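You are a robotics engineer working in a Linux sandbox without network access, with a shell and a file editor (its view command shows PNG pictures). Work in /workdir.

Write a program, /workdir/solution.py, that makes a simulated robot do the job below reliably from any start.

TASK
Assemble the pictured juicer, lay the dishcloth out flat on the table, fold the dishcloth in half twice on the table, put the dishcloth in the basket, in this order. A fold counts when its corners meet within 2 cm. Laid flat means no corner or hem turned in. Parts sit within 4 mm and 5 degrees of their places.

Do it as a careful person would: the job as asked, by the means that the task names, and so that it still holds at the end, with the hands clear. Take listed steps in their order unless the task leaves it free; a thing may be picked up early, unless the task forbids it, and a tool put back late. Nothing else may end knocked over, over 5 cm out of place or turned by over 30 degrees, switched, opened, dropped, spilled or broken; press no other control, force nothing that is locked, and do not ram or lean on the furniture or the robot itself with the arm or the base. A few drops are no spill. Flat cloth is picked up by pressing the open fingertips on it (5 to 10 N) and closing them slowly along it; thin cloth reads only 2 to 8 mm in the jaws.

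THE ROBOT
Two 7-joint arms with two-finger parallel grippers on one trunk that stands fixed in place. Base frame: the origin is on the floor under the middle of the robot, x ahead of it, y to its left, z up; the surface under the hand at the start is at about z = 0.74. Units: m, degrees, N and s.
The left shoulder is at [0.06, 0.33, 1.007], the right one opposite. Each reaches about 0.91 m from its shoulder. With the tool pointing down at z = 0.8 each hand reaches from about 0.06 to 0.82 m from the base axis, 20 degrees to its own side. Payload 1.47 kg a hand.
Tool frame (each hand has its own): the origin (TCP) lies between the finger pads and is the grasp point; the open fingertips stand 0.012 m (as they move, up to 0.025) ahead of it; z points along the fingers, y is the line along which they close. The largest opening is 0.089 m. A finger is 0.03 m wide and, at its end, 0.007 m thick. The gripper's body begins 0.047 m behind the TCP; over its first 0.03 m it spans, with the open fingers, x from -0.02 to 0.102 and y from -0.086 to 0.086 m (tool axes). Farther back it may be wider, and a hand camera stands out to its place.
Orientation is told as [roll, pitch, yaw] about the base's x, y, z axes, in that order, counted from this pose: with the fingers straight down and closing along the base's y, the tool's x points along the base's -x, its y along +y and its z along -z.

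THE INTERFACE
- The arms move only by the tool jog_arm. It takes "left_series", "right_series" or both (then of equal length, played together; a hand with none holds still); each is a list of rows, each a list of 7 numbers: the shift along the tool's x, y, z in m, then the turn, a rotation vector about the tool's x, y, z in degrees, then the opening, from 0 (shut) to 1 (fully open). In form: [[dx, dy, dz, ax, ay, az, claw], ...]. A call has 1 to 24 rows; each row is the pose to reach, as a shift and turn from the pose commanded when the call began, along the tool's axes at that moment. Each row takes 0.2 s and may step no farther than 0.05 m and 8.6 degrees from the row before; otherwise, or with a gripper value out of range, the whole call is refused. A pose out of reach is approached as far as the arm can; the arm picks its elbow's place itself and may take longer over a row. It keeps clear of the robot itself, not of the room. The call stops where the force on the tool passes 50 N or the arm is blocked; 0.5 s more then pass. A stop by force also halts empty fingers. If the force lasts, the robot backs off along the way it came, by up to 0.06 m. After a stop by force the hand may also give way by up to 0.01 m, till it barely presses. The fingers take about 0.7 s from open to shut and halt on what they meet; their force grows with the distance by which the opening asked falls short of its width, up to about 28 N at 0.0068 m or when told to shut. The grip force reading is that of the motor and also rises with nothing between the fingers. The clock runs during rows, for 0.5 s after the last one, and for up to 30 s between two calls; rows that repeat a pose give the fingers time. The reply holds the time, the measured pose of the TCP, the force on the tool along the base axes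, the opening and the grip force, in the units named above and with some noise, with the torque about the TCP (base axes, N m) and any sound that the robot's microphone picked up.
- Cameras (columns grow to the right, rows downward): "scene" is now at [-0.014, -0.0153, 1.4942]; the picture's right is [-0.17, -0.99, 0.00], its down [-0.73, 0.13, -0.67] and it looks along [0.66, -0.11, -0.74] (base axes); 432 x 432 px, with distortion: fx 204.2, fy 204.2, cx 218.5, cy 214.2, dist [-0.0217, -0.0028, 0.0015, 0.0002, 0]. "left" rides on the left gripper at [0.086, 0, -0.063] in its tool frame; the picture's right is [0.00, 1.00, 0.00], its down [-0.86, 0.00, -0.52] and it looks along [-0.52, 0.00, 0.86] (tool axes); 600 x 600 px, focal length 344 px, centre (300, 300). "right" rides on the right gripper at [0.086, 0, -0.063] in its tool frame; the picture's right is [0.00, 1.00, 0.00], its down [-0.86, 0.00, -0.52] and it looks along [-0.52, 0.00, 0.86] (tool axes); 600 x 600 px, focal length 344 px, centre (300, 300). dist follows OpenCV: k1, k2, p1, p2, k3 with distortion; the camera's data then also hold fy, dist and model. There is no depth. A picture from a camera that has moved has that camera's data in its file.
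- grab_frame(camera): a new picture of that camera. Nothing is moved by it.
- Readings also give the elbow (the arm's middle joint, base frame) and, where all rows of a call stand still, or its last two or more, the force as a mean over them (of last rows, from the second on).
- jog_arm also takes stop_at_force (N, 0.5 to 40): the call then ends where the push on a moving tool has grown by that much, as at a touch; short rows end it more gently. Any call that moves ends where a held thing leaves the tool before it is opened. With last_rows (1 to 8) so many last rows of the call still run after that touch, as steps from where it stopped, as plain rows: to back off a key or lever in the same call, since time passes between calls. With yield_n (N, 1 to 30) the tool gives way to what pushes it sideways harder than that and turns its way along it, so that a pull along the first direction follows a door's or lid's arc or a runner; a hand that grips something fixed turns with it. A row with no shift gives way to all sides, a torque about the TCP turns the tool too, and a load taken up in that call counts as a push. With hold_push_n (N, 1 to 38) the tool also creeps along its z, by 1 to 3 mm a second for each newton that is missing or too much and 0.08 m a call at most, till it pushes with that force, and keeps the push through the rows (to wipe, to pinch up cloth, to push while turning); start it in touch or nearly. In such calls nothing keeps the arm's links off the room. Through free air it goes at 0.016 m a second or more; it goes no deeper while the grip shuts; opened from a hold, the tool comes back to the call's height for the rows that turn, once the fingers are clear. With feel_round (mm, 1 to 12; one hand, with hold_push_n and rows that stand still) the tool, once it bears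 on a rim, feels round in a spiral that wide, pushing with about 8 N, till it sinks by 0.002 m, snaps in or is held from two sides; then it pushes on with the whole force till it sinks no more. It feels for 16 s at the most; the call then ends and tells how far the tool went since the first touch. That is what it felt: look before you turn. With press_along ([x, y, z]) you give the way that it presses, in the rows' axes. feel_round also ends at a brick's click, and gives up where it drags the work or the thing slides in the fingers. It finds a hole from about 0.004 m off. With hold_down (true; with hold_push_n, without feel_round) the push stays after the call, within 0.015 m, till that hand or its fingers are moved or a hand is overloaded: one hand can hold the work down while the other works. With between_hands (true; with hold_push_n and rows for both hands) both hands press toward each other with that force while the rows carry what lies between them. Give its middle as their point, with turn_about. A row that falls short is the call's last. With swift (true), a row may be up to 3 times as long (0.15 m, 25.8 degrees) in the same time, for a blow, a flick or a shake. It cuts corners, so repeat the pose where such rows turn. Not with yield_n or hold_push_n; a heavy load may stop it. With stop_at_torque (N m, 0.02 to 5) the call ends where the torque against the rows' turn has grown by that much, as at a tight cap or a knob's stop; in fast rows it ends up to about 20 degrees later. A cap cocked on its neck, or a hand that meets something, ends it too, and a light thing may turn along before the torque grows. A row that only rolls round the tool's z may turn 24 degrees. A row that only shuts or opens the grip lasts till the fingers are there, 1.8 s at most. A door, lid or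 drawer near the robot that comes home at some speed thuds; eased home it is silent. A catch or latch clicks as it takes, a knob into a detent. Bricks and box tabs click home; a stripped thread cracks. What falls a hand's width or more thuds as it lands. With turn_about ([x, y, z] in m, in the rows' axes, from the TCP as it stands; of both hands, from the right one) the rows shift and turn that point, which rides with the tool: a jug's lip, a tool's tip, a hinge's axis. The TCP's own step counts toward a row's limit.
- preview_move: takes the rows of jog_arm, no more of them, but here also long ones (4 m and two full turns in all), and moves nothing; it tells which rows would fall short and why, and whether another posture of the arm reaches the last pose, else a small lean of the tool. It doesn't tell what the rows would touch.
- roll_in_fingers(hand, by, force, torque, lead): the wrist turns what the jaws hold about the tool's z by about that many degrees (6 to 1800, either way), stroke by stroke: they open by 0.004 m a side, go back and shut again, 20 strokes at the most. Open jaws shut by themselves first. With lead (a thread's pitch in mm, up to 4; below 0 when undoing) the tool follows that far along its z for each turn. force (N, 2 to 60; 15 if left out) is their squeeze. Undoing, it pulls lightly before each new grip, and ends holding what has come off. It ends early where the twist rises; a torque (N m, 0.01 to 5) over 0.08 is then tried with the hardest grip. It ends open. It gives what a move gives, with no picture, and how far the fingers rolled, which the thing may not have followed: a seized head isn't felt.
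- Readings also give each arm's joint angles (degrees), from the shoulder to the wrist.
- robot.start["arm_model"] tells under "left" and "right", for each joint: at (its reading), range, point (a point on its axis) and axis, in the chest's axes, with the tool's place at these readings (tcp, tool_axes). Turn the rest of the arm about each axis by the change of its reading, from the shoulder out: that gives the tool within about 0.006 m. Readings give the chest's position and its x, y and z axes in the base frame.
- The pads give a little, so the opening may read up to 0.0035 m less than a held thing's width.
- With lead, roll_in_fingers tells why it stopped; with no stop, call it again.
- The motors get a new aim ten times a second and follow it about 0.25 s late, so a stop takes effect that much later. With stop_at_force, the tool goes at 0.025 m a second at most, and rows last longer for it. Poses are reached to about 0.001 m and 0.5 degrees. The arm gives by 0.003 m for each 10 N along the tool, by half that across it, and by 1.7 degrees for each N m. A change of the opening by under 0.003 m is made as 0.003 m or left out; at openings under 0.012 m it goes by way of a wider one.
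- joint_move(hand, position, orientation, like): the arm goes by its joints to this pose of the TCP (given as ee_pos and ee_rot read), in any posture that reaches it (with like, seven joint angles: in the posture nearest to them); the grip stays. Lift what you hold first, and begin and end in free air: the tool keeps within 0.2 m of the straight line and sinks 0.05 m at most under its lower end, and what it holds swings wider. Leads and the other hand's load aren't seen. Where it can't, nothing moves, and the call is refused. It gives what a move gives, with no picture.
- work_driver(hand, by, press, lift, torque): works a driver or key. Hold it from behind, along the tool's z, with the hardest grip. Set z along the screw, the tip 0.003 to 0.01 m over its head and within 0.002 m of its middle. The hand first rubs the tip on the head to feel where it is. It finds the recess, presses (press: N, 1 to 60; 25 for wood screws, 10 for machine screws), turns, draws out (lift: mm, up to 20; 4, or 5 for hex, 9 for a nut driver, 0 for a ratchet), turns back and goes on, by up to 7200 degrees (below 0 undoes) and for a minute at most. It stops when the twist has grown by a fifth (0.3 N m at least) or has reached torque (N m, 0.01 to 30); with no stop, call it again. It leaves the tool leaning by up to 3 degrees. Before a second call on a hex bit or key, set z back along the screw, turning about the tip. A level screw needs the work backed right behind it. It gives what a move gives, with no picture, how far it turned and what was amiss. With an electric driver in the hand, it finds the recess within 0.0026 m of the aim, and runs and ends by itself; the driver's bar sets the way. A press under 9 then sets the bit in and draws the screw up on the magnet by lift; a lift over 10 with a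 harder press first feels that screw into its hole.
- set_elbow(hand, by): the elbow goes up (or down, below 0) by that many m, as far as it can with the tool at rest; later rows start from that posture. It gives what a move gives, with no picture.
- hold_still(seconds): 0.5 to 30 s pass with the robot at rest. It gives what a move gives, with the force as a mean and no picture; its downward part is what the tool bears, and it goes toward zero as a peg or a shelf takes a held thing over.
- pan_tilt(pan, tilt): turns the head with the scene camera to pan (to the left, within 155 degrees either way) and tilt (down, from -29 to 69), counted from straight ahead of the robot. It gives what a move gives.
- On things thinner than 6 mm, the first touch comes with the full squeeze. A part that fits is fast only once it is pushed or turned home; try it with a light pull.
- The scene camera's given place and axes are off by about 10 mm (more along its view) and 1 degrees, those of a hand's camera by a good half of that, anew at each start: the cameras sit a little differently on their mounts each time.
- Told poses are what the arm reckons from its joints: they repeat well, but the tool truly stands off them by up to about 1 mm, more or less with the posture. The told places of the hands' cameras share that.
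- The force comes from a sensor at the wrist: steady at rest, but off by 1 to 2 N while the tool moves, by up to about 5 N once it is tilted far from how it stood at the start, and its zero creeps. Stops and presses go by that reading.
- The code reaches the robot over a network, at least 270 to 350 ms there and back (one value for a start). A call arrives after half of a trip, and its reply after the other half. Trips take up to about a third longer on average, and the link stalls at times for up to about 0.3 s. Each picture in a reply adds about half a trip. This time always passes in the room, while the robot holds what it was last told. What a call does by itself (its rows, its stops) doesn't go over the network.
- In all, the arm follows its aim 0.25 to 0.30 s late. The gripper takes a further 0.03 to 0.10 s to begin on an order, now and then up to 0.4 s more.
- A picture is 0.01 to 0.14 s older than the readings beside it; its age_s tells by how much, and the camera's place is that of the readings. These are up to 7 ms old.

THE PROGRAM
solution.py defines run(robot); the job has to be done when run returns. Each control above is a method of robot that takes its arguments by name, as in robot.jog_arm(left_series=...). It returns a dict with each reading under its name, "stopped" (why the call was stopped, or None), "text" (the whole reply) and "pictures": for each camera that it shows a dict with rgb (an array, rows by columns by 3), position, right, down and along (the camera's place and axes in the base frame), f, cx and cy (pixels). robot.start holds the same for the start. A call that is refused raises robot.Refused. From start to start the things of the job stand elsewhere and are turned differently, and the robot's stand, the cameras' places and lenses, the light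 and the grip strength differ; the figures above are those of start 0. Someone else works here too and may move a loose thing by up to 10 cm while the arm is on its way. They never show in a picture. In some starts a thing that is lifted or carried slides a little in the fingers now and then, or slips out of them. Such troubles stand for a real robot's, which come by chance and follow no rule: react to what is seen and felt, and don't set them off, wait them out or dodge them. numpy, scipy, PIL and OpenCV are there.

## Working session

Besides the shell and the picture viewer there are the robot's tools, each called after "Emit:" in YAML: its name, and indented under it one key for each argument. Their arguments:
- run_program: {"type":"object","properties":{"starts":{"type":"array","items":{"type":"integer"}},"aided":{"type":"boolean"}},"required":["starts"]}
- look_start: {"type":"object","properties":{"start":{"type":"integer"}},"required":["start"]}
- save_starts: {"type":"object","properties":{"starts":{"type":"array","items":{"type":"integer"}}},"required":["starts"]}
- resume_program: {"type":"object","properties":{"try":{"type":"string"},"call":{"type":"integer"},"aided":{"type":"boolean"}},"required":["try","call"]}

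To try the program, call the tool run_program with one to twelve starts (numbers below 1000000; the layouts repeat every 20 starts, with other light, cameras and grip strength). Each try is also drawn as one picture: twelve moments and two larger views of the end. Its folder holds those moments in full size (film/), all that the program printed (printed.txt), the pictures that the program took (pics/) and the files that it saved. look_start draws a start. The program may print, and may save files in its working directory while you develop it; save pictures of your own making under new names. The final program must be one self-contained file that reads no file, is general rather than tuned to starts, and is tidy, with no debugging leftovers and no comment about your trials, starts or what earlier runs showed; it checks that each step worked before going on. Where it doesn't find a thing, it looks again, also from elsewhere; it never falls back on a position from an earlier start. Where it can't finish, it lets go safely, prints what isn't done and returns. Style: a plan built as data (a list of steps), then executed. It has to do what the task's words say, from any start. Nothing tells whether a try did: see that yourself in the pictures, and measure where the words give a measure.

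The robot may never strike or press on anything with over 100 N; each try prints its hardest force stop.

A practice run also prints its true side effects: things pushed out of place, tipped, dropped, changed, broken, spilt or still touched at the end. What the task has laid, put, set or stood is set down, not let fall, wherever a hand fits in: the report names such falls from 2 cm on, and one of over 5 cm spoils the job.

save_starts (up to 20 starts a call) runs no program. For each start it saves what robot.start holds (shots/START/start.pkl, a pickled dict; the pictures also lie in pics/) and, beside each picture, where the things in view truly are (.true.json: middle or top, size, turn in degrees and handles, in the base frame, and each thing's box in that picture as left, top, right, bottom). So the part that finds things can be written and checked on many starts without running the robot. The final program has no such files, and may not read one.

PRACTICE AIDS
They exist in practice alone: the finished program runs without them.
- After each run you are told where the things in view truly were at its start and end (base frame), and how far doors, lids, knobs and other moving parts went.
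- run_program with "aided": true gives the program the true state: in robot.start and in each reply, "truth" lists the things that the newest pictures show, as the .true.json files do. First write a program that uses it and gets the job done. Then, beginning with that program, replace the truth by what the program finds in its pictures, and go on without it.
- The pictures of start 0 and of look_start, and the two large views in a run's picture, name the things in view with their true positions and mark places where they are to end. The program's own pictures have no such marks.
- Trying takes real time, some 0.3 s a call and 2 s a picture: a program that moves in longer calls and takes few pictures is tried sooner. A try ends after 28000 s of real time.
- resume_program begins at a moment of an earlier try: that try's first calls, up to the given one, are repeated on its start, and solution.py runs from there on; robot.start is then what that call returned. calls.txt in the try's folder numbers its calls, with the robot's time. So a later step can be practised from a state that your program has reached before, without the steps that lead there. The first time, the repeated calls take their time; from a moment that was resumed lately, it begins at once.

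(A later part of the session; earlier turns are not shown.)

```bash
cd /workdir && cat src/a_base.py
```

```text
"""Assemble the juicer, spread the dishcloth, fold it twice and lay it in the basket.

Lengths are in metres and angles in degrees, in the base frame.  A tool pose is the
vector [x, y, z, lean_x, lean_y, yaw]: the fingers point down, turned by yaw, and then
lean toward the level direction (lean_x, lean_y) by that vector's length.
"""
import itertools
import math
from dataclasses import dataclass, replace
from functools import cached_property, partial
from typing import Callable

import cv2
import numpy as np
from scipy.ndimage import gaussian_filter1d
from scipy.optimize import least_squares, minimize
from scipy.spatial.transform import Rotation

TABLE = 0.74
HIGH = 1.12
FULL_OPENING = 0.0888
FINGER_WIDTH = 0.03
HANDS = ("left", "right")
UP = np.array([0.0, 0.0, 1.0])
FINGERS_DOWN = np.diag([-1.0, 1.0, -1.0])
CAMERA_PLACE = np.array([0.086, 0.0, -0.063])
CAMERA_PITCH = 31.1
CAMERA_AXES = np.array([[0, -0.856, -0.517], [1, 0, 0], [0, -0.517, 0.856]])
WRIST_REACH = (0.16, 0.637)
EXTRA_LEANS = sorted(range(-45, 64, 3), key=abs)


class Trouble(Exception):
    """A step has not worked."""


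# ---------------------------------------------------------------- geometry

def length(vector):
    return float(np.linalg.norm(vector))


def unit(vector):
    return np.asarray(vector, float) / (length(vector) + 1e-12)


def toward(angle):
    return np.array([math.cos(math.radians(angle)), math.sin(math.radians(angle))])


def bearing(vector):
    return math.degrees(math.atan2(vector[1], vector[0]))


def across(vector):
    """A level vector turned to the left by a right angle."""
    return np.array([-vector[1], vector[0]])


def wrap(angle, span=360.0):
    return (angle + span / 2) % span - span / 2


def turn(vector):
    return Rotation.from_rotvec(np.radians(vector)).as_matrix()


def pose(xy, z, yaw, lean=(0.0, 0.0)):
    return np.array([xy[0], xy[1], z, lean[0], lean[1], yaw], float)


def shifted(start, xy=(0.0, 0.0), z=0.0):
    return start + pose(xy, z, 0.0)


def at_height(start, z):
    return shifted(start, z=z - start[2])


def axes_of(tool):
    """The tool's x, y and z as columns."""
    return turn([tool[4], -tool[3], 0.0]) @ turn(UP * tool[5]) @ FINGERS_DOWN


def pose_of(position, axes):
    lean = unit(axes[:2, 2]) * math.degrees(math.acos(np.clip(-axes[2, 2], -1, 1)))
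    upright = turn([-lean[1], lean[0], 0.0]) @ axes
    return pose(position, position[2], bearing(-upright[:, 0]), lean)


def tip_ahead(opening):
    """How far the fingertips stand ahead of the tool's origin."""
    return float(np.interp(opening, [0, 0.036, 0.058, 0.075, FULL_OPENING],
                           [0.0257, 0.025, 0.0215, 0.017, 0.012]))


def finger_points(opening):
    """Points on the outside of each finger, in the tool's axes."""
    return np.array([[(x * FINGER_WIDTH / 2, side * (opening / 2 + thick), tip_ahead(opening) - back)
                      for x in (-1, 0, 1)
                      for back, thick in ((0, 0), (0, 0.007), (0.02, 0.012), (0.04, 0.024), (0.059, 0.042),
                                          (0.059, 0))] for side in (-1, 1)])


def tips_at(xy, z, yaw, lean=(0.0, 0.0), opening=0.0):
    """The tool pose that puts the middle between the fingertips at this place."""
    tool = pose(xy, z, yaw, lean)
    tool[:3] -= tip_ahead(opening) * axes_of(tool)[:, 2]
    return tool


def viewpoint(target, distance, yaw, slant=0.0):
    """The tool pose whose camera looks at a point, this far slanted from the vertical."""
    tool = pose(target, target[2], yaw, toward(yaw) * (slant - CAMERA_PITCH))
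    tool[:3] -= axes_of(tool) @ (CAMERA_PLACE + distance * CAMERA_AXES[:, 2])
    return tool


# ---------------------------------------------------------------- pictures

def ramp(value, low, high):
    return np.clip((value - low) / (high - low), 0, 1)


class View:
    """A picture, with its camera's place corrected by the fitted mount."""

    def __init__(self, picture, mount=np.zeros(6), cast=(0.0, 0.0), opening=FULL_OPENING):
        told = np.column_stack([picture["right"], picture["down"], picture["along"]])
        self.place = picture["position"] + told @ mount[:3]
        self.axes = told @ turn(mount[3:])
        self.focal = np.array([picture["f"], picture.get("fy", picture["f"])])
        self.centre = np.array([picture["cx"], picture["cy"]]) - 0.5
        self.rgb = np.ascontiguousarray(picture["rgb"])
        self.cast = cast
        self.fingers = picture["position"] + (finger_points(opening) - CAMERA_PLACE) @ CAMERA_AXES @ told.T
        if picture.get("dist") is not None:
            lens = np.diag([*self.focal, 1.0])
            lens[:2, 2] = self.centre
            self.rgb = cv2.undistort(self.rgb, lens, np.array(picture["dist"], float))

    def pixels(self, points):
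        seen = (points - self.place) @ self.axes
        return seen[..., :2] / np.maximum(seen[..., 2:], 1e-3) * self.focal + self.centre

    def rays(self, pixels):
        flat = (np.asarray(pixels, float) - self.centre) / self.focal
        return np.concatenate([flat, np.ones_like(flat[..., :1])], -1) @ self.axes.T

    def sample(self, image, points):
        """The values of an image of this view where the points appear, zero outside."""
        pixels = self.pixels(points).astype(np.float32)
        values = cv2.remap(image, pixels.reshape(-1, *pixels.shape[-2:]), None, cv2.INTER_LINEAR)
        return values.reshape(pixels.shape[:-1] + image.shape[2:])

    @cached_property
    def light(self):
        return np.log(cv2.GaussianBlur(self.rgb.astype(np.float32), (0, 0), 0.8) + 6)

    @cached_property
    def edges(self):
        return edge_field(self.light, 0.04)

    @cached_property
    def unhidden(self):
        """One where the room shows, zero on the fingers and the gripper's body."""
        hidden = np.zeros(self.rgb.shape[:2], np.float32)
        hidden[-50:] = 1
        for finger in self.pixels(self.fingers).astype(np.int32):
            cv2.fillConvexPoly(hidden, cv2.convexHull(finger), 1)
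        return 1 - cv2.dilate(hidden, np.ones((25, 25)))

    @cached_property
    def tint(self):
        """Red over green and green over blue, as logarithms, without the colour cast."""
        red, green, blue = cv2.split(self.light)
        return red - green - self.cast[0], green - blue - self.cast[1]

    @cached_property
    def colours(self):
        """For each colour, how surely each pixel has it."""
        warm, gold = self.tint
        lit = ramp(self.light.max(2), 3.3, 3.7)
        ranges = {
            "green": ramp(warm, 0.05, -0.08) * ramp(gold, 0.2, 0.35),
            "yellow": ramp(warm, 0.0, 0.08) * ramp(gold - 1.43 * warm, 0.25, 0.5),
            "orange": ramp(warm, 0.5, 0.62) * ramp(gold - 0.5 * warm, -0.1, 0.05),
            "red": ramp(warm - gold, 0.1, 0.34),
            "wicker": ramp(gold - warm, 0.2, 0.36) * ramp(warm, 0.12, 0.22),
            "pale": ramp(np.hypot(warm - 0.08, gold - 0.14), 0.3, 0.2),
            "wood": ramp(np.hypot(warm - 0.4, gold - 0.57), 0.3, 0.2),
        }
        return {name: (share * lit).astype(np.float32) for name, share in ranges.items()}


def edge_field(light, faint):
    """Cosine and sine of twice the edges' normal angle, weighted by their distinctness."""
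    gx = cv2.Sobel(light, cv2.CV_32F, 1, 0, scale=0.125)
    gy = cv2.Sobel(light, cv2.CV_32F, 0, 1, scale=0.125)
    xx, yy, xy = (gx * gx).sum(2), (gy * gy).sum(2), (gx * gy).sum(2)
    size = np.sqrt(xx + yy) + 1e-6
    return np.dstack([xx - yy, 2 * xy]) / (size * (size + faint))[..., None]


def colour_cast(pictures):
    """How far the camera shifts the tint of the wooden top."""
    tints = np.concatenate([np.dstack(View(picture).tint)[:360:4, ::4].reshape(-1, 2) for picture in pictures])
    wood = tints[(tints[:, 0] > 0.18) & (tints[:, 0] < 0.6) & (tints[:, 1] > 0.32)]
    return tuple(float(shift) for shift in np.median(wood, 0) - (0.42, 0.6))


def fit_mount(pictures):
    """The shift and turn of a hand's camera that make the rays of common features meet."""
    views = [View(picture) for picture in pictures]
    sift, features = cv2.SIFT_create(nfeatures=1500, contrastThreshold=0.02), []
    for view in views:
        grey = cv2.cvtColor(view.rgb, cv2.COLOR_RGB2GRAY)
        lit = cv2.erode((cv2.blur(grey, (5, 5)) > 30).astype(np.uint8), np.ones((9, 9), np.uint8))
        keys, marks = sift.detectAndCompute(grey, lit)
        if len(keys) > 10:
            rays = view.rays(np.array([key.pt for key in keys]) - 0.25) @ view.axes
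            features.append((view, rays, np.sqrt(marks / marks.sum(1, keepdims=True))))
    pairs = [((a[0].place, b[0].place), (a[0].axes, b[0].axes), (a[1][m.queryIdx], b[1][m.trainIdx]))
             for a, b in itertools.combinations(features, 2)
             for m, second in cv2.BFMatcher().knnMatch(a[2], b[2], k=2)
             if m.distance < 0.8 * second.distance]
    if len(pairs) < 60:
        raise Trouble("the camera shows too little to be calibrated")
    places, axes, rays = (np.array(column) for column in zip(*pairs))

    def meet(mount):
        origin = places + axes @ mount[:3]
        way = np.einsum("npab,npb->npa", axes @ turn(mount[3:]), rays)
        base, normal = origin[:, 1] - origin[:, 0], np.cross(way[:, 0], way[:, 1])
        size = np.linalg.norm(normal, axis=1) + 1e-9
        depth = (np.cross(base, way[:, 1]) * normal).sum(1) / size ** 2
        return (base * normal).sum(1) / size, origin[:, 0, 2] + depth * way[:, 0, 2], size

    mount, spread = np.zeros(6), np.array([0.005] * 3 + [0.6] * 3)
    for gate in (0.025, 0.008, 0.003, 0.0015):
        miss, height, size = meet(mount)
        good = (abs(miss) < gate) & (height > TABLE - 0.04) & (height < TABLE + 0.3) & (size > 0.05)
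        mount = least_squares(lambda m: np.r_[meet(m)[0][good], 0.0005 * m / spread], mount,
                              loss="soft_l1", f_scale=gate / 4, x_scale=spread).x
    return mount


class Map:
    """A level grid of points; rows run along x and columns along y."""

    def __init__(self, centre, half, step):
        self.step = step
        self.origin = np.asarray(centre[:2], float) - half
        counts = np.ceil(2 * np.broadcast_to(half, 2) / step).astype(int) + 1
        self.xy = self.origin + step * np.moveaxis(np.indices(counts), 0, -1)

    def of(self, view, image, z):
        return view.sample(image, np.dstack([self.xy, np.full(self.xy.shape[:2], z)]))

    def peak(self, image):
        return self.xy[np.unravel_index(np.argmax(image), image.shape)]


# ---------------------------------------------------------------- the robot

class Arm:
    """The kinematics of one arm."""

    def __init__(self, start, hand):
        model = start["arm_model"][hand]
        chest, origin = np.array(start["chest axes"]).T, np.array(start["chest position"])
        self.sign = 1 if hand == "left" else -1
        self.angles = np.array(model["at"], float)
        self.low, self.high = np.array(model["range"], float).T
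        self.points = np.array(model["point"]) @ chest.T + origin
        self.hinges = np.array([unit(chest @ axis) for axis in model["axis"]])
        self.tcp = chest @ model["tcp"] + origin
        self.axes = Rotation.from_matrix(chest @ np.array(model["tool_axes"]).T).as_matrix()
        wrist = (self.tcp - self.points[5]) @ self.axes
        self.wrist_back, self.wrist_aside = wrist[2], length(wrist[:2])

    def heading(self, xy):
        return bearing(np.asarray(xy[:2]) - self.points[0, :2])

    def roll(self, tool):
        """How far the wrist is rolled from the middle of its range."""
        return wrap(tool[5] - self.heading(tool) - 180)

    def strain(self, tool):
        """By how much the wrist would be too far from the shoulder, or too near to it."""
        hand = (tool[:3] - self.points[0]) @ axes_of(tool)
        span = math.hypot(hand[2] - self.wrist_back, length(hand[:2]) - self.wrist_aside)
        return max(span - WRIST_REACH[1], WRIST_REACH[0] - span, 0.0)

    def leaning(self, xy, z, yaw, lean=(0.0, 0.0), opening=0.0):
        """The pose with the fingertips at a place, leaning as much more as the reach needs."""
        outward = toward(self.heading(xy))
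        tools = [tips_at(xy, z, yaw, lean + extra * outward, opening) for extra in EXTRA_LEANS]
        return min(tools, key=self.strain)

    def nearest(self, tool):
        """The pose itself, or the nearest one toward the shoulder that does not stretch the arm."""
        inward = -0.01 * toward(self.heading(tool))
        return min((shifted(tool, count * inward) for count in range(20)), key=self.strain)

    def arc(self, start, end):
        """Poses that lead round the shoulder from one pose to another."""
        shoulder, ends = self.points[0, :2], []
        for tool in (start, end):
            ends.append([length(tool[:2] - shoulder), self.heading(tool), *tool[2:5], self.roll(tool)])
        count = 1 + int(abs(ends[1][1] - ends[0][1]) / 25)
        return [pose(shoulder + radius * toward(heading), z, heading + 180 + roll, lean)
                for radius, heading, z, *lean, roll in np.linspace(*ends, count + 1)[1:]]

    def solve(self, tool, margin=2.0, elbow_out=0.0):
        """Joint angles for a pose with the elbow up and this far outward, or None if out of reach."""
        angles = np.array([-self.sign * self.heading(tool), 10, 0, 110, 0, 60,
                           np.clip(self.sign * self.roll(tool), -165, 165)], float)
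        angles += elbow_out * np.array([-300, 200, 350, 0, -200, 0, 0])
        wanted, outward = axes_of(tool), np.r_[toward(self.heading(tool) + 90 * self.sign), 0]
        for count in range(70):
            axes, shift, points, hinges = np.eye(3), np.zeros(3), [], []
            for point, hinge, step in zip(self.points, self.hinges,
                                          turn(self.hinges * (angles - self.angles)[:, None])):
                points.append(axes @ point + shift)
                hinges.append(axes @ hinge)
                axes = axes @ step
                shift = points[-1] - axes @ point
            tcp = axes @ self.tcp + shift
            twist = Rotation.from_matrix(wanted @ (axes @ self.axes).T).as_rotvec()
            miss = np.r_[tool[:3] - tcp, 0.3 * twist]
            if count > 12 and length(miss) < 5e-4:
                return angles
            jacobian = np.vstack([np.cross(hinges, tcp - np.array(points)).T, 0.3 * np.array(hinges).T])
            inverse = jacobian.T @ np.linalg.inv(jacobian @ jacobian.T + 4e-4 * np.eye(6))
            change = np.degrees(inverse @ miss)
            if count < 40:
                wish = -angles * [0, 0, 0.3, 0, 0.1, 0, 0]
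                if elbow_out:
                    sway = np.cross(hinges[:3], points[3] - np.array(points[:3])) @ outward
                    wish = np.r_[1500 * sway * (elbow_out - outward @ (points[3] - points[0])), np.zeros(4)]
                change += (np.eye(7) - inverse @ jacobian) @ wish
            change *= min(1, 17 / (abs(change).max() + 1e-9))
            angles = np.clip(angles + change, self.low + margin, self.high - margin)
        return None


class Body:
    """The robot, moved by poses in the base frame."""

    def __init__(self, robot):
        self.robot, self.reading = robot, robot.start
        self.arms = {hand: Arm(robot.start, hand) for hand in HANDS}
        self.opening = {hand: self.width(hand) for hand in HANDS}
        self.aim = {hand: self.tool(hand) for hand in HANDS}
        self.cameras = {}

    def tool(self, hand):
        """The measured pose, with its yaw counted along the wrist's range."""
        arm = self.arms[hand]
        axes = Rotation.from_euler("xyz", self.reading[hand + "_ee_rot"], degrees=True).as_matrix()
        tool = pose_of(np.array(self.reading[hand + "_ee_pos"], float), axes @ FINGERS_DOWN)
        rough = arm.heading(tool) + 180 + arm.sign * self.reading[hand + "_joint angles"][6]
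        tool[5] = rough + wrap(tool[5] - rough)
        return tool

    def width(self, hand):
        return self.reading[hand + "_grip_width"]

    def force(self, hand):
        return np.array(self.reading.get(hand + "_mean force", self.reading[hand + "_wrist_force"]))

    def heard_click(self):
        return any(sound in str(self.reading.get("heard")) for sound in ("snap", "click"))

    def reaches(self, hand, *tools):
        arm = self.arms[hand]
        return all(abs(arm.roll(tool)) < 165 and arm.solve(tool, 4.0) is not None for tool in tools)

    def rows(self, ways, step):
        """Cut the ways into rows that the hands play together."""
        rows = {hand: [np.r_[self.aim[hand], self.opening[hand]]] for hand in ways}
        for goals in zip(*ways.values()):
            spans = {}
            for hand, goal in zip(ways, goals):
                arm, last = self.arms[hand], rows[hand][-1]
                span = np.r_[goal, last[6]][:7] - last
                span[5] = wrap(span[5])
                if abs(span[5]) > 20:
                    span[5] = arm.heading(goal) + 180 + arm.roll(goal) - last[5]
                spans[hand] = span
            count = max(math.ceil(max(length(span[:3]) / step, (length(span[3:5]) + abs(span[5])) / 8.4, 1))
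                        for span in spans.values())
            for hand, span in spans.items():
                rows[hand] += list(np.linspace(rows[hand][-1], rows[hand][-1] + span, count + 1)[1:])
        return {hand: series[1:] for hand, series in rows.items()}

    def follow(self, ways, step=0.04, wait=0, **options):
        """Lead the hands through equally many poses each; tell whether they were stopped.

        A seventh number in a pose is the opening to reach with it.
        """
        rows = {hand: series + series[-1:] * wait for hand, series in self.rows(ways, step).items()}
        for first in range(0, max(map(len, rows.values())), 24):
            series = {}
            for hand in ways:
                base, axes = self.aim[hand], axes_of(self.aim[hand])
                series[hand + "_series"] = [
                    [*((row[:3] - base[:3]) @ axes).tolist(),
                     *Rotation.from_matrix(axes.T @ axes_of(row)).as_rotvec(degrees=True).tolist(),
                     float(np.clip(row[6] / FULL_OPENING, 0, 1))] for row in rows[hand][first:first + 24]]
            self.reading = self.robot.jog_arm(**series, **options)
            for hand in ways:
                self.note_end(hand, rows[hand][first:first + 24], options)
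            if self.halted():
                break
        return self.halted()

    def halted(self):
        return bool(self.reading["stopped"]) or "out of reach" in self.reading["text"]

    def note_end(self, hand, rows, options=()):
        """Keep track of the commanded pose, which the next call's rows count from."""
        tool, end = self.tool(hand), rows[-1].copy()
        if self.halted():
            way = np.array([np.r_[self.aim[hand], self.opening[hand]], *rows])
            way = np.linspace(way[:-1], way[1:], 50, axis=1).reshape(-1, 7)[::-1]
            end = way[np.argmin(np.linalg.norm((way[:, :6] - tool) * [1, 1, 1, 0.001, 0.001, 0.001], axis=1))]
        unloaded = tool[:3] - 0.0003 * self.force(hand) * (length(self.force(hand)) > 3)
        if "feel_round" in options:
            end[:3] = unloaded
        elif "hold_push_n" in options:
            along = axes_of(end)[:, 2]
            end[:3] += along * (along @ (unloaded - end[:3]))
        if length(end[:3] - unloaded) > 0.004 or length(end[3:6] - tool[3:]) > 3:
            end[:6] = np.r_[unloaded, tool[3:]]
        self.aim[hand], self.opening[hand] = end[:6], end[6]

    def move(self, hand, *goals, **options):
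        return self.follow({hand: goals}, **options)

    def settle(self, hand, goal):
        """Go to a pose in free air and take up what is left of the miss."""
        self.move(hand, goal, wait=1)
        for _ in range(2):
            miss = self.tool(hand)[:3] - goal[:3]
            if length(miss) < 0.0009:
                break
            self.aim[hand][:3] += 0.7 * miss
            self.move(hand, goal, wait=1)

    def grip(self, hand, opening, rows=1):
        openings = np.linspace(self.opening[hand], opening, rows + 1)[1:]
        self.move(hand, *(np.r_[self.aim[hand], each] for each in openings), wait=2)

    def rise(self, hand, z=HIGH):
        tool = self.aim[hand]
        if tool[2] < z - 0.01:
            self.move(hand, at_height(tool, min(z, tool[2] + 0.05)), self.arms[hand].nearest(at_height(tool, z)))

    def swing(self, hand, goal, elbow_out=0.0):
        """Go by the joints, high above the table, into the posture with the elbow up."""
        self.rise(hand, min(HIGH, goal[2]))
        angles = self.arms[hand].solve(goal, elbow_out=elbow_out)
        if angles is None:
            raise Trouble(f"the {hand} hand cannot reach a pose")
        told = Rotation.from_matrix(axes_of(goal) @ FINGERS_DOWN).as_euler("xyz", degrees=True)
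        try:
            self.reading = self.robot.joint_move(hand=hand, position=goal[:3].tolist(),
                                                 orientation=told.tolist(), like=angles.tolist())
        except self.robot.Refused:
            self.move(hand, goal)
        else:
            self.aim[hand] = self.tool(hand)
            self.note_end(hand, [np.r_[goal[:5], self.aim[hand][5] + wrap(goal[5] - self.aim[hand][5]),
                                       self.opening[hand]]])

    def travel(self, hand, goal, level, opening=None):
        """Take a hand to a pose by way of a height that clears what is in between."""
        arm = self.arms[hand]
        start, end = (arm.nearest(at_height(tool, max(level, tool[2]))) for tool in (self.aim[hand], goal))
        way = [start, start] if self.aim[hand][2] < level - 0.005 else []
        way += arm.arc(start, end)
        way[-1] = np.r_[end, self.opening[hand] if opening is None else opening]
        if self.move(hand, *way, goal):
            self.swing(hand, arm.nearest(at_height(goal, max(goal[2], level + 0.08))))
            if self.move(hand, np.r_[goal, way[-1][6]]):
                raise Trouble(f"the {hand} hand is held up on its way")

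    def park(self, hand):
        self.swing(hand, pose((0.3, 0.55 * self.arms[hand].sign), HIGH, 180))

    def picture(self, camera):
        return self.robot.grab_frame(camera=camera)["pictures"][camera]

    def look(self, hand):
        return View(self.picture(hand), *self.cameras[hand], self.width(hand))

    def survey(self, hand, viewpoints):
        """Pictures from several poses; the first survey also calibrates the camera."""
        pictures = []
        for tool in viewpoints:
            self.swing(hand, tool)
            if self.opening[hand] < FULL_OPENING - 0.004:
                self.grip(hand, FULL_OPENING)
            pictures.append(self.picture(hand))
        if hand not in self.cameras:
            self.cameras[hand] = fit_mount(pictures), colour_cast(pictures)
        return [View(picture, *self.cameras[hand]) for picture in pictures]
```

```bash
cd /workdir && cat src/d_outline.py src/f_plan.py; cat dev/build.sh dev/x3.py dev/res.sh
```

```text
# ---------------------------------------------------------------- finding the cloth and the basket

CLOTH_SIZE = np.array([0.396, 0.294])
BASKET_SIZE = np.array([0.264, 0.214])
BASKET_FLOOR = TABLE + 0.005
BASKET_RIM = TABLE + 0.04
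SPACING = 0.002


@dataclass(frozen=True)
class Corner:
    """A vertex of an outline, the ways that its sides run, and how true a corner it looks.

    With a sense, it is a plain spot of a hem, and its ways lead along the hem and into the cloth.
    """
    place: np.ndarray
    onward: np.ndarray
    backward: np.ndarray
    quality: float
    sense: int = 0


def flawless(*flaws):
    return 1 / (1 + sum(flaw ** 2 for flaw in flaws))


class Outline:
    """The cloth's outline on the table, counter-clockwise, as all the views agree on it."""

    def __init__(self, views, centre, half=0.42, step=0.001):
        grid = Map(centre, half, step)
        reds = np.array([grid.of(view, view.colours["red"], TABLE + 0.002) for view in views])
        shown = np.array([grid.of(view, view.unhidden, TABLE + 0.002) for view in views]) > 0.9
        anywhere = (reds * shown).max(0)
        everywhere = np.where(shown, reds, 1).min(0) * shown.any(0)
        mask = (cv2.GaussianBlur(everywhere, (0, 0), 1.0) > 0.5).astype(np.uint8)
        contours = cv2.findContours(mask, cv2.RETR_EXTERNAL, cv2.CHAIN_APPROX_NONE)[0]
        contour = max(contours, key=cv2.contourArea, default=np.zeros((1, 1, 2), np.int32))
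        self.area = cv2.contourArea(contour) * step ** 2
        if self.area < 0.003:
            raise Trouble("the dishcloth is not to be seen")
        cells = contour[:, 0, ::-1]
        self.whole = bool(cv2.erode(shown.any(0).astype(np.uint8), np.ones((7, 7)))[tuple(cells.T)].all())
        parallax = cv2.distanceTransform((anywhere > 0.5).astype(np.uint8), cv2.DIST_L2, 3)
        points = np.c_[grid.origin + step * cells, step * parallax[tuple(cells.T)]]
        points = gaussian_filter1d(points, 1.5, axis=0, mode="wrap")
        run = np.r_[0, np.cumsum(np.linalg.norm(np.diff(points[:, :2], axis=0), axis=1))]
        even = np.column_stack([np.interp(np.arange(0, run[-1], SPACING), run, column) for column in points.T])
        self.points, self.raised = even[:, :2], even[:, 2]
        (x, y), sides, angle = cv2.minAreaRect(self.points.astype(np.float32))
        self.centre, self.size = np.array([x, y]), sorted(sides, reverse=True)
        self.lengthwise = toward(angle + 90 * (sides[1] > sides[0]))

    def index_of(self, place):
        return int(np.argmin(np.linalg.norm(self.points - place, axis=1)))

    def side(self, index, sense):
        """The line through the next points in one sense: its middle, way, bend and height."""
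        near = (index + sense * np.arange(3, 19)) % len(self.points)
        middle = self.points[near].mean(0)
        _, spread, axes = np.linalg.svd(self.points[near] - middle)
        way = axes[0] * np.sign(axes[0] @ (middle - self.points[index]))
        return middle, way, spread[1] / 4, self.raised[near].mean()

    def corner(self, index):
        """Fit a corner to the outline on both sides of one of its points."""
        (first, second), (onward, backward), bends, heights = zip(self.side(index, 1), self.side(index, -1))
        skew = wrap(bearing(backward) - bearing(onward) - 90)
        place = first + onward * np.linalg.lstsq(np.c_[onward, -backward], second - first)[0][0]
        blunt = np.linalg.norm(self.points - place, axis=1).min()
        return Corner(place if blunt < 0.005 else self.points[index], onward, backward,
                      flawless(skew / 20, sum(bends) / 0.002, blunt / 0.006, sum(heights) / 0.014))

    def hem_spot(self, index, sense):
        _, way, bend, height = self.side(index, sense)
        return Corner(self.points[index], way, sense * across(way), flawless(bend / 0.001, height / 0.004), sense)

    def hem_from(self, corner, sense):
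        """Spots along the outline from a corner, as far as it keeps its direction."""
        start, last = self.index_of(corner.place), corner.onward if sense > 0 else corner.backward
        for count in range(20, int(CLOTH_SIZE[0] / SPACING), 5):
            spot = self.hem_spot((start + sense * count) % len(self.points), -sense)
            if -spot.onward @ last < 0.95 or -spot.onward @ unit(spot.place - corner.place) < 0.85:
                return
            last = -spot.onward
            yield spot

    def same_as(self, corner):
        """This outline's corner or spot that matches one seen before, or None."""
        if corner.sense:
            seen = self.hem_spot(self.index_of(corner.place), corner.sense)
        else:
            seen = min(self.corners, key=lambda each: length(each.place - corner.place))
        return seen if length(seen.place - corner.place) < 0.04 and seen.onward @ corner.onward > 0.7 else None

    def shows_in(self, view):
        """Whether the cloth still lies as it did."""
        normals = np.gradient(self.points, axis=0)[:, ::-1] * (-1, 1) / SPACING
        rings = np.array([np.c_[self.points + aside * normals, np.full(len(normals), TABLE + 0.002)]
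                          for aside in (0.007, -0.014)])
        shown = view.sample(view.unhidden, rings).min(0) > 0.9
        inside, outside = view.sample(view.colours["red"], rings)[:, shown] > 0.5
        log("shows", shown.sum(), (inside & ~outside).mean())
        return (inside & ~outside).sum() >= 0.75 * shown.sum()

    @cached_property
    def corners(self):
        """The chief vertices of the outline's hull, counter-clockwise."""
        hull = sorted(cv2.convexHull(self.points.astype(np.float32), returnPoints=False).ravel())
        while len(hull) > 3:
            here = self.points[hull]
            before, after = np.roll(here, 1, 0) - here, np.roll(here, -1, 0) - here
            heights = (abs(before[:, 0] * after[:, 1] - before[:, 1] * after[:, 0])
                       / np.linalg.norm(after - before, axis=1))
            if heights.min() > 0.012:
                break
            del hull[np.argmin(heights)]
        return [max((self.corner((index + shift) % len(self.points)) for shift in range(-8, 9, 2)),
                    key=lambda corner: corner.quality) for index in hull]

    @cached_property
    def quad(self):
        """The corners at the near left, the near right, the far right and the far left."""
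        askew = wrap(bearing(self.lengthwise), 90)
        return [max(self.corners, key=lambda corner: corner.place @ toward(askew + angle))
                for angle in (135, 225, 315, 45)]

    def is_rectangle(self, size, under, over):
        """Whether it has four straight sides of this size, give or take, with its length along y."""
        corners = np.array([corner.place for corner in self.quad])
        sides = np.roll(corners, -1, 0) - corners
        excess = np.linalg.norm(sides, axis=1).reshape(2, 2) - size
        depths = np.array([(self.points - corner) @ across(unit(side)) for corner, side in zip(corners, sides)])
        log("rect", excess.ravel(), depths.min(0).min().round(4), depths.min(0).max().round(4), [round(c.quality, 2) for c in self.quad])
        return bool((excess > -np.array(under)).all() and (excess < over).all() and abs(depths.min(0)).max() < 0.016)


@dataclass(frozen=True)
class Basket:
    centre: np.ndarray
    yaw: float

    def distance(self, xy):
        """How far points lie outside the rim; below zero, inside it."""
        local = (xy - self.centre) @ np.column_stack([toward(self.yaw), toward(self.yaw + 90)])
        beyond = abs(local) - BASKET_SIZE / 2 + 0.02
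        return np.linalg.norm(np.maximum(beyond, 0), axis=-1) + np.minimum(beyond.max(-1), 0) - 0.02


def blend(grid, views, images, z):
    """The mean of what the views show on a grid."""
    shown = [grid.of(view, view.unhidden, z) > 0.99 for view in views]
    shown = [cv2.erode(each.astype(np.float32), np.ones((5, 5)))[..., None] for each in shown]
    return sum(each * np.atleast_3d(image) for each, image in zip(shown, images)) / (sum(shown) + 0.3)


def find_basket(views, centre, half, step=0.003):
    """The basket, by the edges of its rim and its golden colour."""
    grid, patch = Map(centre, np.add(half, 0.18), step), Map((0, 0), 0.18, step)
    edges = blend(grid, views, [edge_field(grid.of(view, view.light, BASKET_RIM), 0.04) for view in views],
                  BASKET_RIM)
    wicker = blend(grid, views, [grid.of(view, view.colours["wicker"], BASKET_RIM) for view in views],
                   BASKET_RIM)[..., 0]
    found = []
    for yaw in range(-180, 0, 3):
        distance = Basket(np.zeros(2), yaw).distance(patch.xy).astype(np.float32)
        angle = 2 * np.arctan2(*np.gradient(distance))
        rim, inside, around = (zone.astype(np.float32) / zone.sum() for zone in (
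            abs(distance + 0.004) < 0.006, abs(distance + 0.02) < 0.015, abs(distance - 0.025) < 0.01))
        score = (cv2.filter2D(edges[..., 0], -1, rim * np.cos(angle))
                 + cv2.filter2D(edges[..., 1], -1, rim * np.sin(angle))
                 + cv2.filter2D(wicker, -1, 0.5 * (inside - around)))
        found.append((float(score.max()), Basket(grid.peak(score), yaw)))
    score, basket = max(found, key=lambda each: each[0])
    log("basket", score, basket)
    if score < 0.3:
        raise Trouble("the basket is not to be seen")
    return basket


def table_edge(views):
    """Where along x the bright top begins."""
    grid = Map((0.3, -0.25), (0.18, 0.3), 0.002)
    steps = [np.gradient(grid.of(view, view.light[..., 0].copy(), TABLE), axis=0) for view in views]
    return float(grid.xy[np.argmax(np.clip(blend(grid, views, steps, TABLE), -0.3, 0.3).sum((1, 2))), 0, 0])


# ---------------------------------------------------------------- the plan

SPREAD = "lay the dishcloth out flat"
SETBACKS = 5


@dataclass(frozen=True)
class Step:
    """An action that raises Trouble unless it has worked, and the step to go back to in that case."""
    goal: str
    action: Callable
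    back_to: str = ""


def make_plan(body, juicer, cloth):
    return [
        Step("find the juicer's parts", juicer.search),
        Step("true up the left camera", juicer.true_up),
        *(Step(f"fit the {fitting.part.name}", partial(juicer.fit, fitting)) for fitting in FITTINGS),
        Step("find the dishcloth and the basket", cloth.search),
        Step(SPREAD, cloth.spread),
        Step("fold the dishcloth once", cloth.fold_lengthwise, back_to=SPREAD),
        Step("fold the dishcloth again", cloth.fold_across, back_to=SPREAD),
        Step("put the dishcloth in the basket", cloth.stow, back_to=SPREAD),
        Step("take the hands clear", partial(body.park, "right")),
    ]


def execute(plan, let_go):
    """Work through the steps; tell which are not done."""
    goals, count, setbacks = [step.goal for step in plan], 0, 0
    while count < len(plan):
        step = plan[count]
        try:
            log("STEP", step.goal)
            step.action()
            count += 1
        except Trouble as trouble:
            print(f"could not {step.goal}: {trouble}")
            log("TROUBLE", trouble)
            let_go()
            setbacks += 1
            if setbacks > SETBACKS:
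                break
            count = goals.index(step.back_to or step.goal)
    return goals[count:]


def run(robot):
    body = Body(robot)
    juicer = Juicer(body)
    cloth = Cloth(body, juicer)
    undone = execute(make_plan(body, juicer, cloth), cloth.put_down)
    print("not done: " + "; ".join(undone) if undone else "done")
#!/bin/bash
# build.sh [experiment file]: with a file, a practice build; without, the final program
cd /workdir
if [ -n "$1" ]; then cat src/*.py dev/hook.py "$1" > solution.py; else cat src/*.py | grep -v '^ *log(' > solution.py; fi
python3 -m py_compile solution.py && rm -rf __pycache__
def experiment(robot):
    global SETBACKS
    SETBACKS = 0; SNAP.append('right')
    b = Body(robot); J = real_juicer(robot, b); C = Cloth(b, J)
    shake = C.shake_out; rounds = []
    def limited(*a):
        rounds.append(1)
        if len(rounds) > 5: raise RuntimeError('rounds')
        shake(*a)
    C.shake_out = limited
    print(execute(make_plan(b, J, C)[9:], C.put_down), len(rounds))
#!/bin/bash
# res.sh EXPERIMENT RUN START CALL: practice build that begins from the saved state after that call
cd /workdir; dev/build.sh $1 && python3 - $2 $3 $4 <<'PY' >> solution.py
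import sys,pickle,zlib,base64
S=pickle.load(open(f'runs/{int(sys.argv[1]):03d}_start{sys.argv[2]}/states.pkl','rb')); n=int(sys.argv[3])
print('STATE =',base64.b64encode(zlib.compress(pickle.dumps((n,S[n])))))
PY
```

```bash
cd /workdir && cat dev/hook.py dev/sheet.py dev/lg.py dev/cs.py dev/two.py dev/x5.py dev/x6.py; ls runs | tail -15
```

```text
# ---- practice-only logging ----
import pickle, time, traceback, sys
np.set_printoptions(precision=4, suppress=True, linewidth=200)
LOG = open("log.txt", "w", buffering=1)
NAMES={'stand':'juicer stand','cup':'juice cup','strainer':'pip strainer','sieve':'pulp sieve','lime cone':'lime cone','lemon cone':'lemon cone','dome':'dust dome','grip':'dome grip'}
def log(*a): print(' '.join(map(str,a)).replace('np.float64','').replace('array','').replace('Sighting',''), file=LOG)
class Spy:
    def __init__(s, robot):
        s._r = robot; s.start = robot.start; s.Refused = robot.Refused; s.n = 0; s.truth = {}; s.t = 0; s.hist=[]; s.t0=time.time(); s.note(robot.start)
    def note(s, r):
        for t in r.get('truth') or []: s.truth[t['name']] = t
        if r.get('truth'): s.hist.append((s.n, r['truth'], {k:v for k,v in r.items() if k.endswith(('ee_pos','ee_rot','width','time_s'))}))
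    def __getattr__(s, name):
        f = getattr(s._r, name)
        def call(**kw):
            keep_state(s.n)
            try: r = f(**kw)
            except s.Refused as e:
                s.n += 1; log(f'  #{s.n} {name} REFUSED', e); raise
            s.n += 1; s.note(r); s.t = r.get('time_s', s.t)
            if name == 'grab_frame': log(f'  #{s.n} pic', kw['camera']); return r
            hs = [h for h in HANDS if h + '_series' in kw or kw.get('hand') == h] or ['left']
            o = {k: v for k, v in kw.items() if k not in ('left_series', 'right_series', 'position', 'orientation', 'like', 'hand', 'press_along')}
            extra = [l.replace('out of reach, approached as far as the arm can', 'OOR') for l in r['text'].split('\n') if not l.startswith(('left_', 'right_', 'time_s', 'chest', 'head', 'truth')) and l.strip() and 'all rows' not in l.lower() and 'joints allow' not in l]
            log(f'  #{s.n} {s.t} {name[:5]}', len(kw.get(hs[0] + '_series', [])), o or '', *[f"{h[0]} {r[h+'_ee_pos']} {r[h+'_ee_rot']} F{r.get(h+'_mean force', r[h+'_wrist_force'])} w{r[h+'_grip_width']}" for h in hs], 'STOP ' + r['stopped'].split('; the commanded')[0].replace('the force on the tool changed by as much as was asked','force') if r['stopped'] else '', ' | '.join(l for l in extra if not (r['stopped'] and l[:15] in r['stopped']))[:300], {k:v for k,v in r.items() if k not in s.start and k not in ('truth','stopped','text') and 'mean' not in k and 'allow' not in k and 'stopped' not in k and 'reach' not in k and k!='heard'} or '')
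            return r
        return call
    def foot(s, part):
        t = s.truth.get(NAMES[part.name])
        if not t: return None
        c = np.array([*t['centre'][:2], t['foot_top_z'][0]])
        if part.name == 'cup': c[:2] -= 0.018 * toward(t['yaw'])
        return c, t['tilt'], t['yaw']
real_run = run
def run(robot):
    global SPY
    SPY = Spy(robot)
    try: experiment(SPY)
    except Exception:
        log(traceback.format_exc()); print(traceback.format_exc().strip().split('\n')[-1][:200])
    finally:
        keep_state(SPY.n); pickle.dump(STATES, open('states.pkl', 'wb'))
        pickle.dump(SPY.hist, open('truth.pkl', 'wb'))
        if BODIES: pickle.dump(BODIES[0].cameras, open('cameras.pkl', 'wb'))
        log('wall', round(time.time() - SPY.t0), 'sim', SPY.t)
BODIES = []
_init = Body.__init__
def _init2(self, robot): _init(self, robot); BODIES.append(self)
Body.__init__ = _init2
def _cloth(s):
    t = s.truth.get('dishcloth')
    return t and ('CLOTH', t['own_corners'], t['lies_open'], t['top_z'])
def _outline(s, o):
    return ('OUT area %.4f whole %d size %.3f %.3f' % (o.area, o.whole, *o.size), [(*np.round(c.place, 3).tolist(), round(float(c.quality), 2)) for c in o.corners], s.cloth())
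Spy.cloth, Spy.outline = _cloth, _outline
def fake_juicer(robot, b):
    J = Juicer(b); t = robot.truth['juicer stand']
    J.seen[STAND] = Sighting(np.r_[t['centre'][:2], TABLE]); J.level = lambda: 0.973
    return J
STANDS = [[0.383, -0.042], [0.458, 0.15], [0.43, 0.047], [0.431, 0.0], [0.409, 0.132], [0.329, 0.007], [0.442, -0.045], [0.309, -0.029], [0.386, 0.048], [0.295, 0.149], [0.317, 0.143], [0.308, -0.037], [0.337, -0.003], [0.338, 0.189], [0.407, -0.016], [0.445, 0.125], [0.491, 0.149], [0.384, 0.125], [0.344, 0.033], [0.413, 0.077]]
def layout_index(robot):
    return int(np.argmin(np.linalg.norm(np.array(STANDS) - robot.truth['juicer stand']['centre'][:2], axis=1)))
def real_juicer(robot, b):
    J = Juicer(b); J.search(); J.true_up(); J.level = lambda: 0.973
    return J
STATES = {}; LIVE = {}
def _track(cls):
    init = cls.__init__
    def init2(self, *a): init(self, *a); LIVE[cls.__name__] = self
    cls.__init__ = init2
for _c in (Body, Juicer, Cloth): _track(_c)
def _plain(v):
    if isinstance(v, dict): return ('dict', [(_plain(k), _plain(x)) for k, x in v.items()])
    if isinstance(v, (list, tuple)): return (type(v).__name__, [_plain(x) for x in v])
    if isinstance(v, Part): return ('part', v.name)
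    if isinstance(v, (Arm, Sighting, Outline, Corner, Basket, Pinch)): return ('obj', type(v).__name__, _plain(dict(v.__dict__)))
    return ('raw', v)
def _live(v):
    if v[0] == 'dict': return {_live(k): _live(x) for k, x in v[1]}
    if v[0] in ('list', 'tuple'): return {'list': list, 'tuple': tuple}[v[0]](map(_live, v[1]))
    if v[0] == 'part': return next(p for p in PARTS if p.name == v[1])
    if v[0] == 'obj': o = object.__new__(globals()[v[1]]); o.__dict__.update(_live(v[2])); return o
    return v[1]
def keep_state(n):
    STATES[n] = pickle.dumps({k: _plain({a: x for a, x in o.__dict__.items() if not callable(x) and a not in ('robot', 'body', 'juicer', 'views', 'level', 'reading')}) for k, o in LIVE.items()})
def restored(robot):
    import base64, zlib
    n, blob = pickle.loads(zlib.decompress(base64.b64decode(STATE))); st = pickle.loads(blob); robot.n = n
    b, J, C = (object.__new__(c) for c in (Body, Juicer, Cloth))
    for o in (b, J, C): o.__dict__.update(_live(st[type(o).__name__])); LIVE[type(o).__name__] = o
    b.robot, b.reading, J.body, J.views, C.body, C.juicer = robot, robot.start, b, [], b, J
    if len(J.stack) < 8: J.level = lambda: 0.973
    BODIES.append(b)
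    return b, J, C
SNAP = []
def _snap(s):
    for cam in SNAP: s.grab_frame(camera=cam)
Spy.snap = _snap
def true_corners(): return np.array(SPY.truth['dishcloth']['own_corners'])
def try_pinch(b, C, hand, spot, inward, yaw, inner, opening, lean, force, steps=12):
    yaw = yaw + wrap(bearing(across(inward)) - yaw, 180)
    tool = tips_at(spot + (inner - opening / 2) * inward, TABLE + 0.0006, yaw, lean * inward, opening)
    b.move(hand, np.r_[shifted(tool, z=0.04), opening], shifted(tool, z=0.012), step=0.02, wait=1)
    shares = np.r_[np.zeros(7), np.linspace(0, 1, steps)]
    C.rub(hand, b.aim[hand], np.outer(shares, opening / 2 * inward), opening * (1 - shares), force)
    lifted = shifted(tool, opening / 2 * inward, 0.012)
    for _ in range(2):
        if not b.move(hand, np.r_[lifted, 0], wait=1): break
    C.pinches[hand] = Pinch(tips_at(spot + (inner - PINCH_OPENING / 2) * inward, TABLE, yaw, (0, 0), PINCH_OPENING), inward, spot)
    return lifted
"""sheet.py RUN [starts]: one row of top-down looks per start"""
exec(open('/workdir/dev/env.py').read())
import re
run=int(sys.argv[1]); rows=[]; sel=[a for a in sys.argv[2:] if a.isdigit()]; S=int(next((a[1:] for a in sys.argv[2:] if a[0]=='s'),200)); skip=int(next((a[1:] for a in sys.argv[2:] if a[0]=='k'),0))
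for d in sorted(glob.glob(f'/workdir/runs/{run:03d}_start*'),key=lambda d:int(d.split('start')[1])):
    if sel and d.split('start')[1] not in sel: continue
    F=files(d,'right'); cam=camera(d,'right'); k=0; idx=[]
    for l in open(d+'/log.txt'):
        if 'pic right' in l: k+=1; n=re.match(r'  #(\d+)',l)[1]
        if l.startswith('look'): idx.append([k-1,n,l,None])
        if l.startswith('side') and idx: idx[-1][3]=[float(x) for x in re.findall(r'-?\d+\.\d*',l)[1:5]]
    off=len(F)-k; ims=[]
    for i,n,l,side in idx[skip:]:
        V=View(load(F[i-1+off]),*cam)
        P=np.array([[float(x) for x in m] for m in re.findall(r'\((-?[\d.]+), (-?[\d.]+), ([\d.]+)\)',l)]); c=(P[:,:2].min(0)+P[:,:2].max(0))/2
        g=Map(c,0.235,0.47/(S*2)); im=np.clip(g.of(V,V.rgb,0.742)[::-1,::-1]*1.25,0,255).astype(np.uint8).copy()
        Q=lambda p:tuple(int(round(v)) for v in (g.xy.shape[0]-1-(np.array(p[:2])-g.origin)/g.step)[::-1])
        if side:
            for p in (side[:2],side[2:]): cv2.circle(im,Q(p),8,(0,255,0),2)
        m=re.search(r"'CLOTH', (\[\[.*\]\])",l)
        if m:
            for j,p in enumerate(eval(m[1])): cv2.putText(im,str(j),tuple(np.add(Q(p),(-6,6)).tolist()),0,.7,(0,255,255),2)
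        cv2.putText(im,'%s @%s'%(d.split('start')[1],n),(5,24),0,.8,(255,255,255),2); ims.append(cv2.resize(im,(S,S),interpolation=cv2.INTER_AREA))
    rows.append(ims)
W=min(9,max(map(len,rows))); rows=[r[i:i+W] for r in rows for i in range(0,len(r),W)]
cv2.imwrite('/workdir/v/m.png',np.vstack([np.hstack(r+[np.zeros((S,S,3),np.uint8)]*(W-len(r))) for r in rows])[:,:,::-1])
"""lg.py RUN START [from_call [to_call]] : compact log"""
import sys,re,glob
d=glob.glob(f'/workdir/runs/{int(sys.argv[1]):03d}_start{sys.argv[2]}')[0]
a=int(sys.argv[3]) if len(sys.argv)>3 else 0; b=int(sys.argv[4]) if len(sys.argv)>4 else 10**6
n=0
for l in open(d+'/log.txt'):
    m=re.match(r'  #(\d+)',l)
    if m: n=int(m[1])
    if not a<=n<=b or ' pic ' in l: continue
    l=re.sub(r"'press_along': \[[^\]]*\]",'',l.rstrip()); l=re.sub(r'(\d\.\d{3})\d+',r'\1',l) if not m else l
    l=l.replace(', ',' ').replace("'",'').replace('[0.','[.').replace(' 0.',' .').replace('-0.','-.').replace('jog_a','j')
    print(l[:260])
"""cs.py RUN [pattern]: key lines of all starts"""
import sys,re,glob
pat=sys.argv[2] if len(sys.argv)>2 else r'^(pinched|stretched|over|laid|released|below)|OOR|REFUSED|Trouble|Slip|Error|left the tool'
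for d in sorted(glob.glob(f'/workdir/runs/{int(sys.argv[1]):03d}_start*')):
    print('==',d.split('start')[1]); n=0
    for l in open(d+'/log.txt'):
        m=re.match(r'  #(\d+)',l)
        if m: n=m[1]
        if not re.search(pat,l): continue
        l=l.rstrip()
        if m: l=re.sub(r'\[[^\]]*\] F\[[^\]]*\] ','',l)
        if l.startswith(('pinched','below')) and len(sys.argv)<4: l=l.split("('CLOTH")[0]
        l=re.sub(r'(\d\.\d{4})\d+',r'\1',l)
        l=l.replace(', ',' ').replace("'",'').replace('[0.','[.').replace(' 0.',' .').replace('-0.','-.').replace('jog_a','j').replace(' .741]',']').replace('CLOTH ','')
        print('' if m else f'@{n}',re.sub(' +',' ',l)[:230])
# two.py RUN START [slice]: crops of right-camera and scene pictures, in two rows
import sys,glob,cv2,numpy as np
d=f'runs/{int(sys.argv[1]):03d}_start{sys.argv[2]}/pics/'
sl=sys.argv[3] if len(sys.argv)>3 else ':'
R=eval("sorted(f for f in glob.glob(d+'*_right.png') if '000_' not in f)["+sl+"]")
rows=[np.hstack([cv2.resize(cv2.imread(f)[100:560,70:530],(230,230),interpolation=cv2.INTER_AREA) for f in R])]
cv2.imwrite('v/m.png',np.vstack(rows))
def experiment(robot):
    b, J, C = restored(robot); SNAP.append('right'); robot.grab_frame(camera='right')
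    C.fold_across(); C.look(); C.stow()
    C.outline.centre = C.basket.centre - (0.1, 0); C.look()
def slide(b, C, start, end, twist, force, OP=0.08):
    h = 'right'; yaw = 180 - twist / 2 + wrap(bearing(across(C.outline.lengthwise)) - (180 - twist / 2), 180)
    tool = tips_at(start, TABLE + 0.004, yaw, (0, 0), OP)
    b.travel(h, shifted(tool, z=0.05), 0.97, OP); b.move(h, shifted(tool, z=0.008), step=0.02)
    a = b.aim[h].copy()
    b.move(h, a, wait=8, hold_push_n=force)
    a = b.aim[h].copy(); mid = a + pose((0.035, 0), 0, 0); last = a + pose(end - start, 0, twist)
    b.move(h, mid, mid + pose((0, (end - start)[1] / 2), 0, twist), last, step=0.008, wait=1, hold_push_n=force)
    b.move(h, shifted(b.aim[h], z=0.05))

def jaws(low, y, opening, lean=45):
    """Pose with the lower pad's end at (x, z)."""
    x, z = low + opening / 2 * toward(lean)
    return np.r_[tips_at((x, y), z, 90, (lean, 0), opening), opening]
def experiment(robot):
    b, J, C = restored(robot); SNAP.extend(['right'])
    o = C.outline; h = 'right'; arm = b.arms[h]
    nl, nr, fr, fl = (c.place for c in o.quad)
    out = (nr + fr - nl - fl) / 2; log('edge', C.edge)
    OVER = 0.045; Y = -0.51
    slide(b, C, o.centre, np.array([C.edge - OVER + length(out) / 2, Y]), wrap(180 - bearing(out)), 4)
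    E = np.array([C.edge, TABLE])
    b.move(h, jaws(E + (-0.07, 0.03), Y, 0.085)); SPY.snap()
    b.move(h, jaws(E + (-0.07, -0.048), Y, 0.085), jaws(E + (-0.009, -0.048), Y, 0.085), step=0.02); SPY.snap()
    b.move(h, jaws(E + (-0.007, 0.0), Y, 0.085), step=0.008); SPY.snap()
    b.move(h, *(jaws(E + (-0.007, 0.0), Y, op) for op in np.linspace(0.085, 0, 10)), wait=3); SPY.snap()
    log('pinched', b.width(h), SPY.cloth())
    flap = 0.03; way, drop = toward(C.basket.yaw), 0.2 - flap
    end = C.basket.centre + way * (0.1 - flap)
    start, yaw = C.tips(h), bearing(way) + 270
    lifting = [pose(start[:2] + (back, 0), start[2] + up, 90, (45 * (1 - up / drop), 0)) for back, up in laying_curve(drop, drop - 0.03)[::-1]]
    laying = [pose(end - back * way, BASKET_FLOOR + 0.012 + up, yaw, -15 * way * (1 - up / drop)) for back, up in laying_curve(drop + 0.01, drop - 0.01)]
    high = BASKET_RIM + drop + 0.04
    C.carry({h: [*lifting, at_height(lifting[-1], high)]}, step=0.02, wait=2); SPY.snap(); log('up', b.width(h), SPY.cloth())
    C.carry({h: [at_height(laying[0], high)]}, step=0.02, wait=3); SPY.snap(); log('over', b.width(h), SPY.cloth())
    C.carry({h: laying}, step=0.02); SPY.snap(); log('down', b.width(h), SPY.cloth())
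    a = b.aim[h].copy(); b.move(h, np.r_[a, 0.024], wait=3); b.move(h, shifted(a, 0.02 * way, 0.06), step=0.01); SPY.snap()
    b.rise(h); b.swing(h, arm.nearest(viewpoint(np.r_[C.basket.centre, TABLE], 0.35, 180, -15))); SPY.snap(); log('end', SPY.cloth(), C.basket)
030_start21
031_start21
032_start21
033_start21
034_start21
035_start40
035_start41
035_start42
035_start43
035_start44
035_start45
035_start46
035_start47
035_start48
035_start49
```

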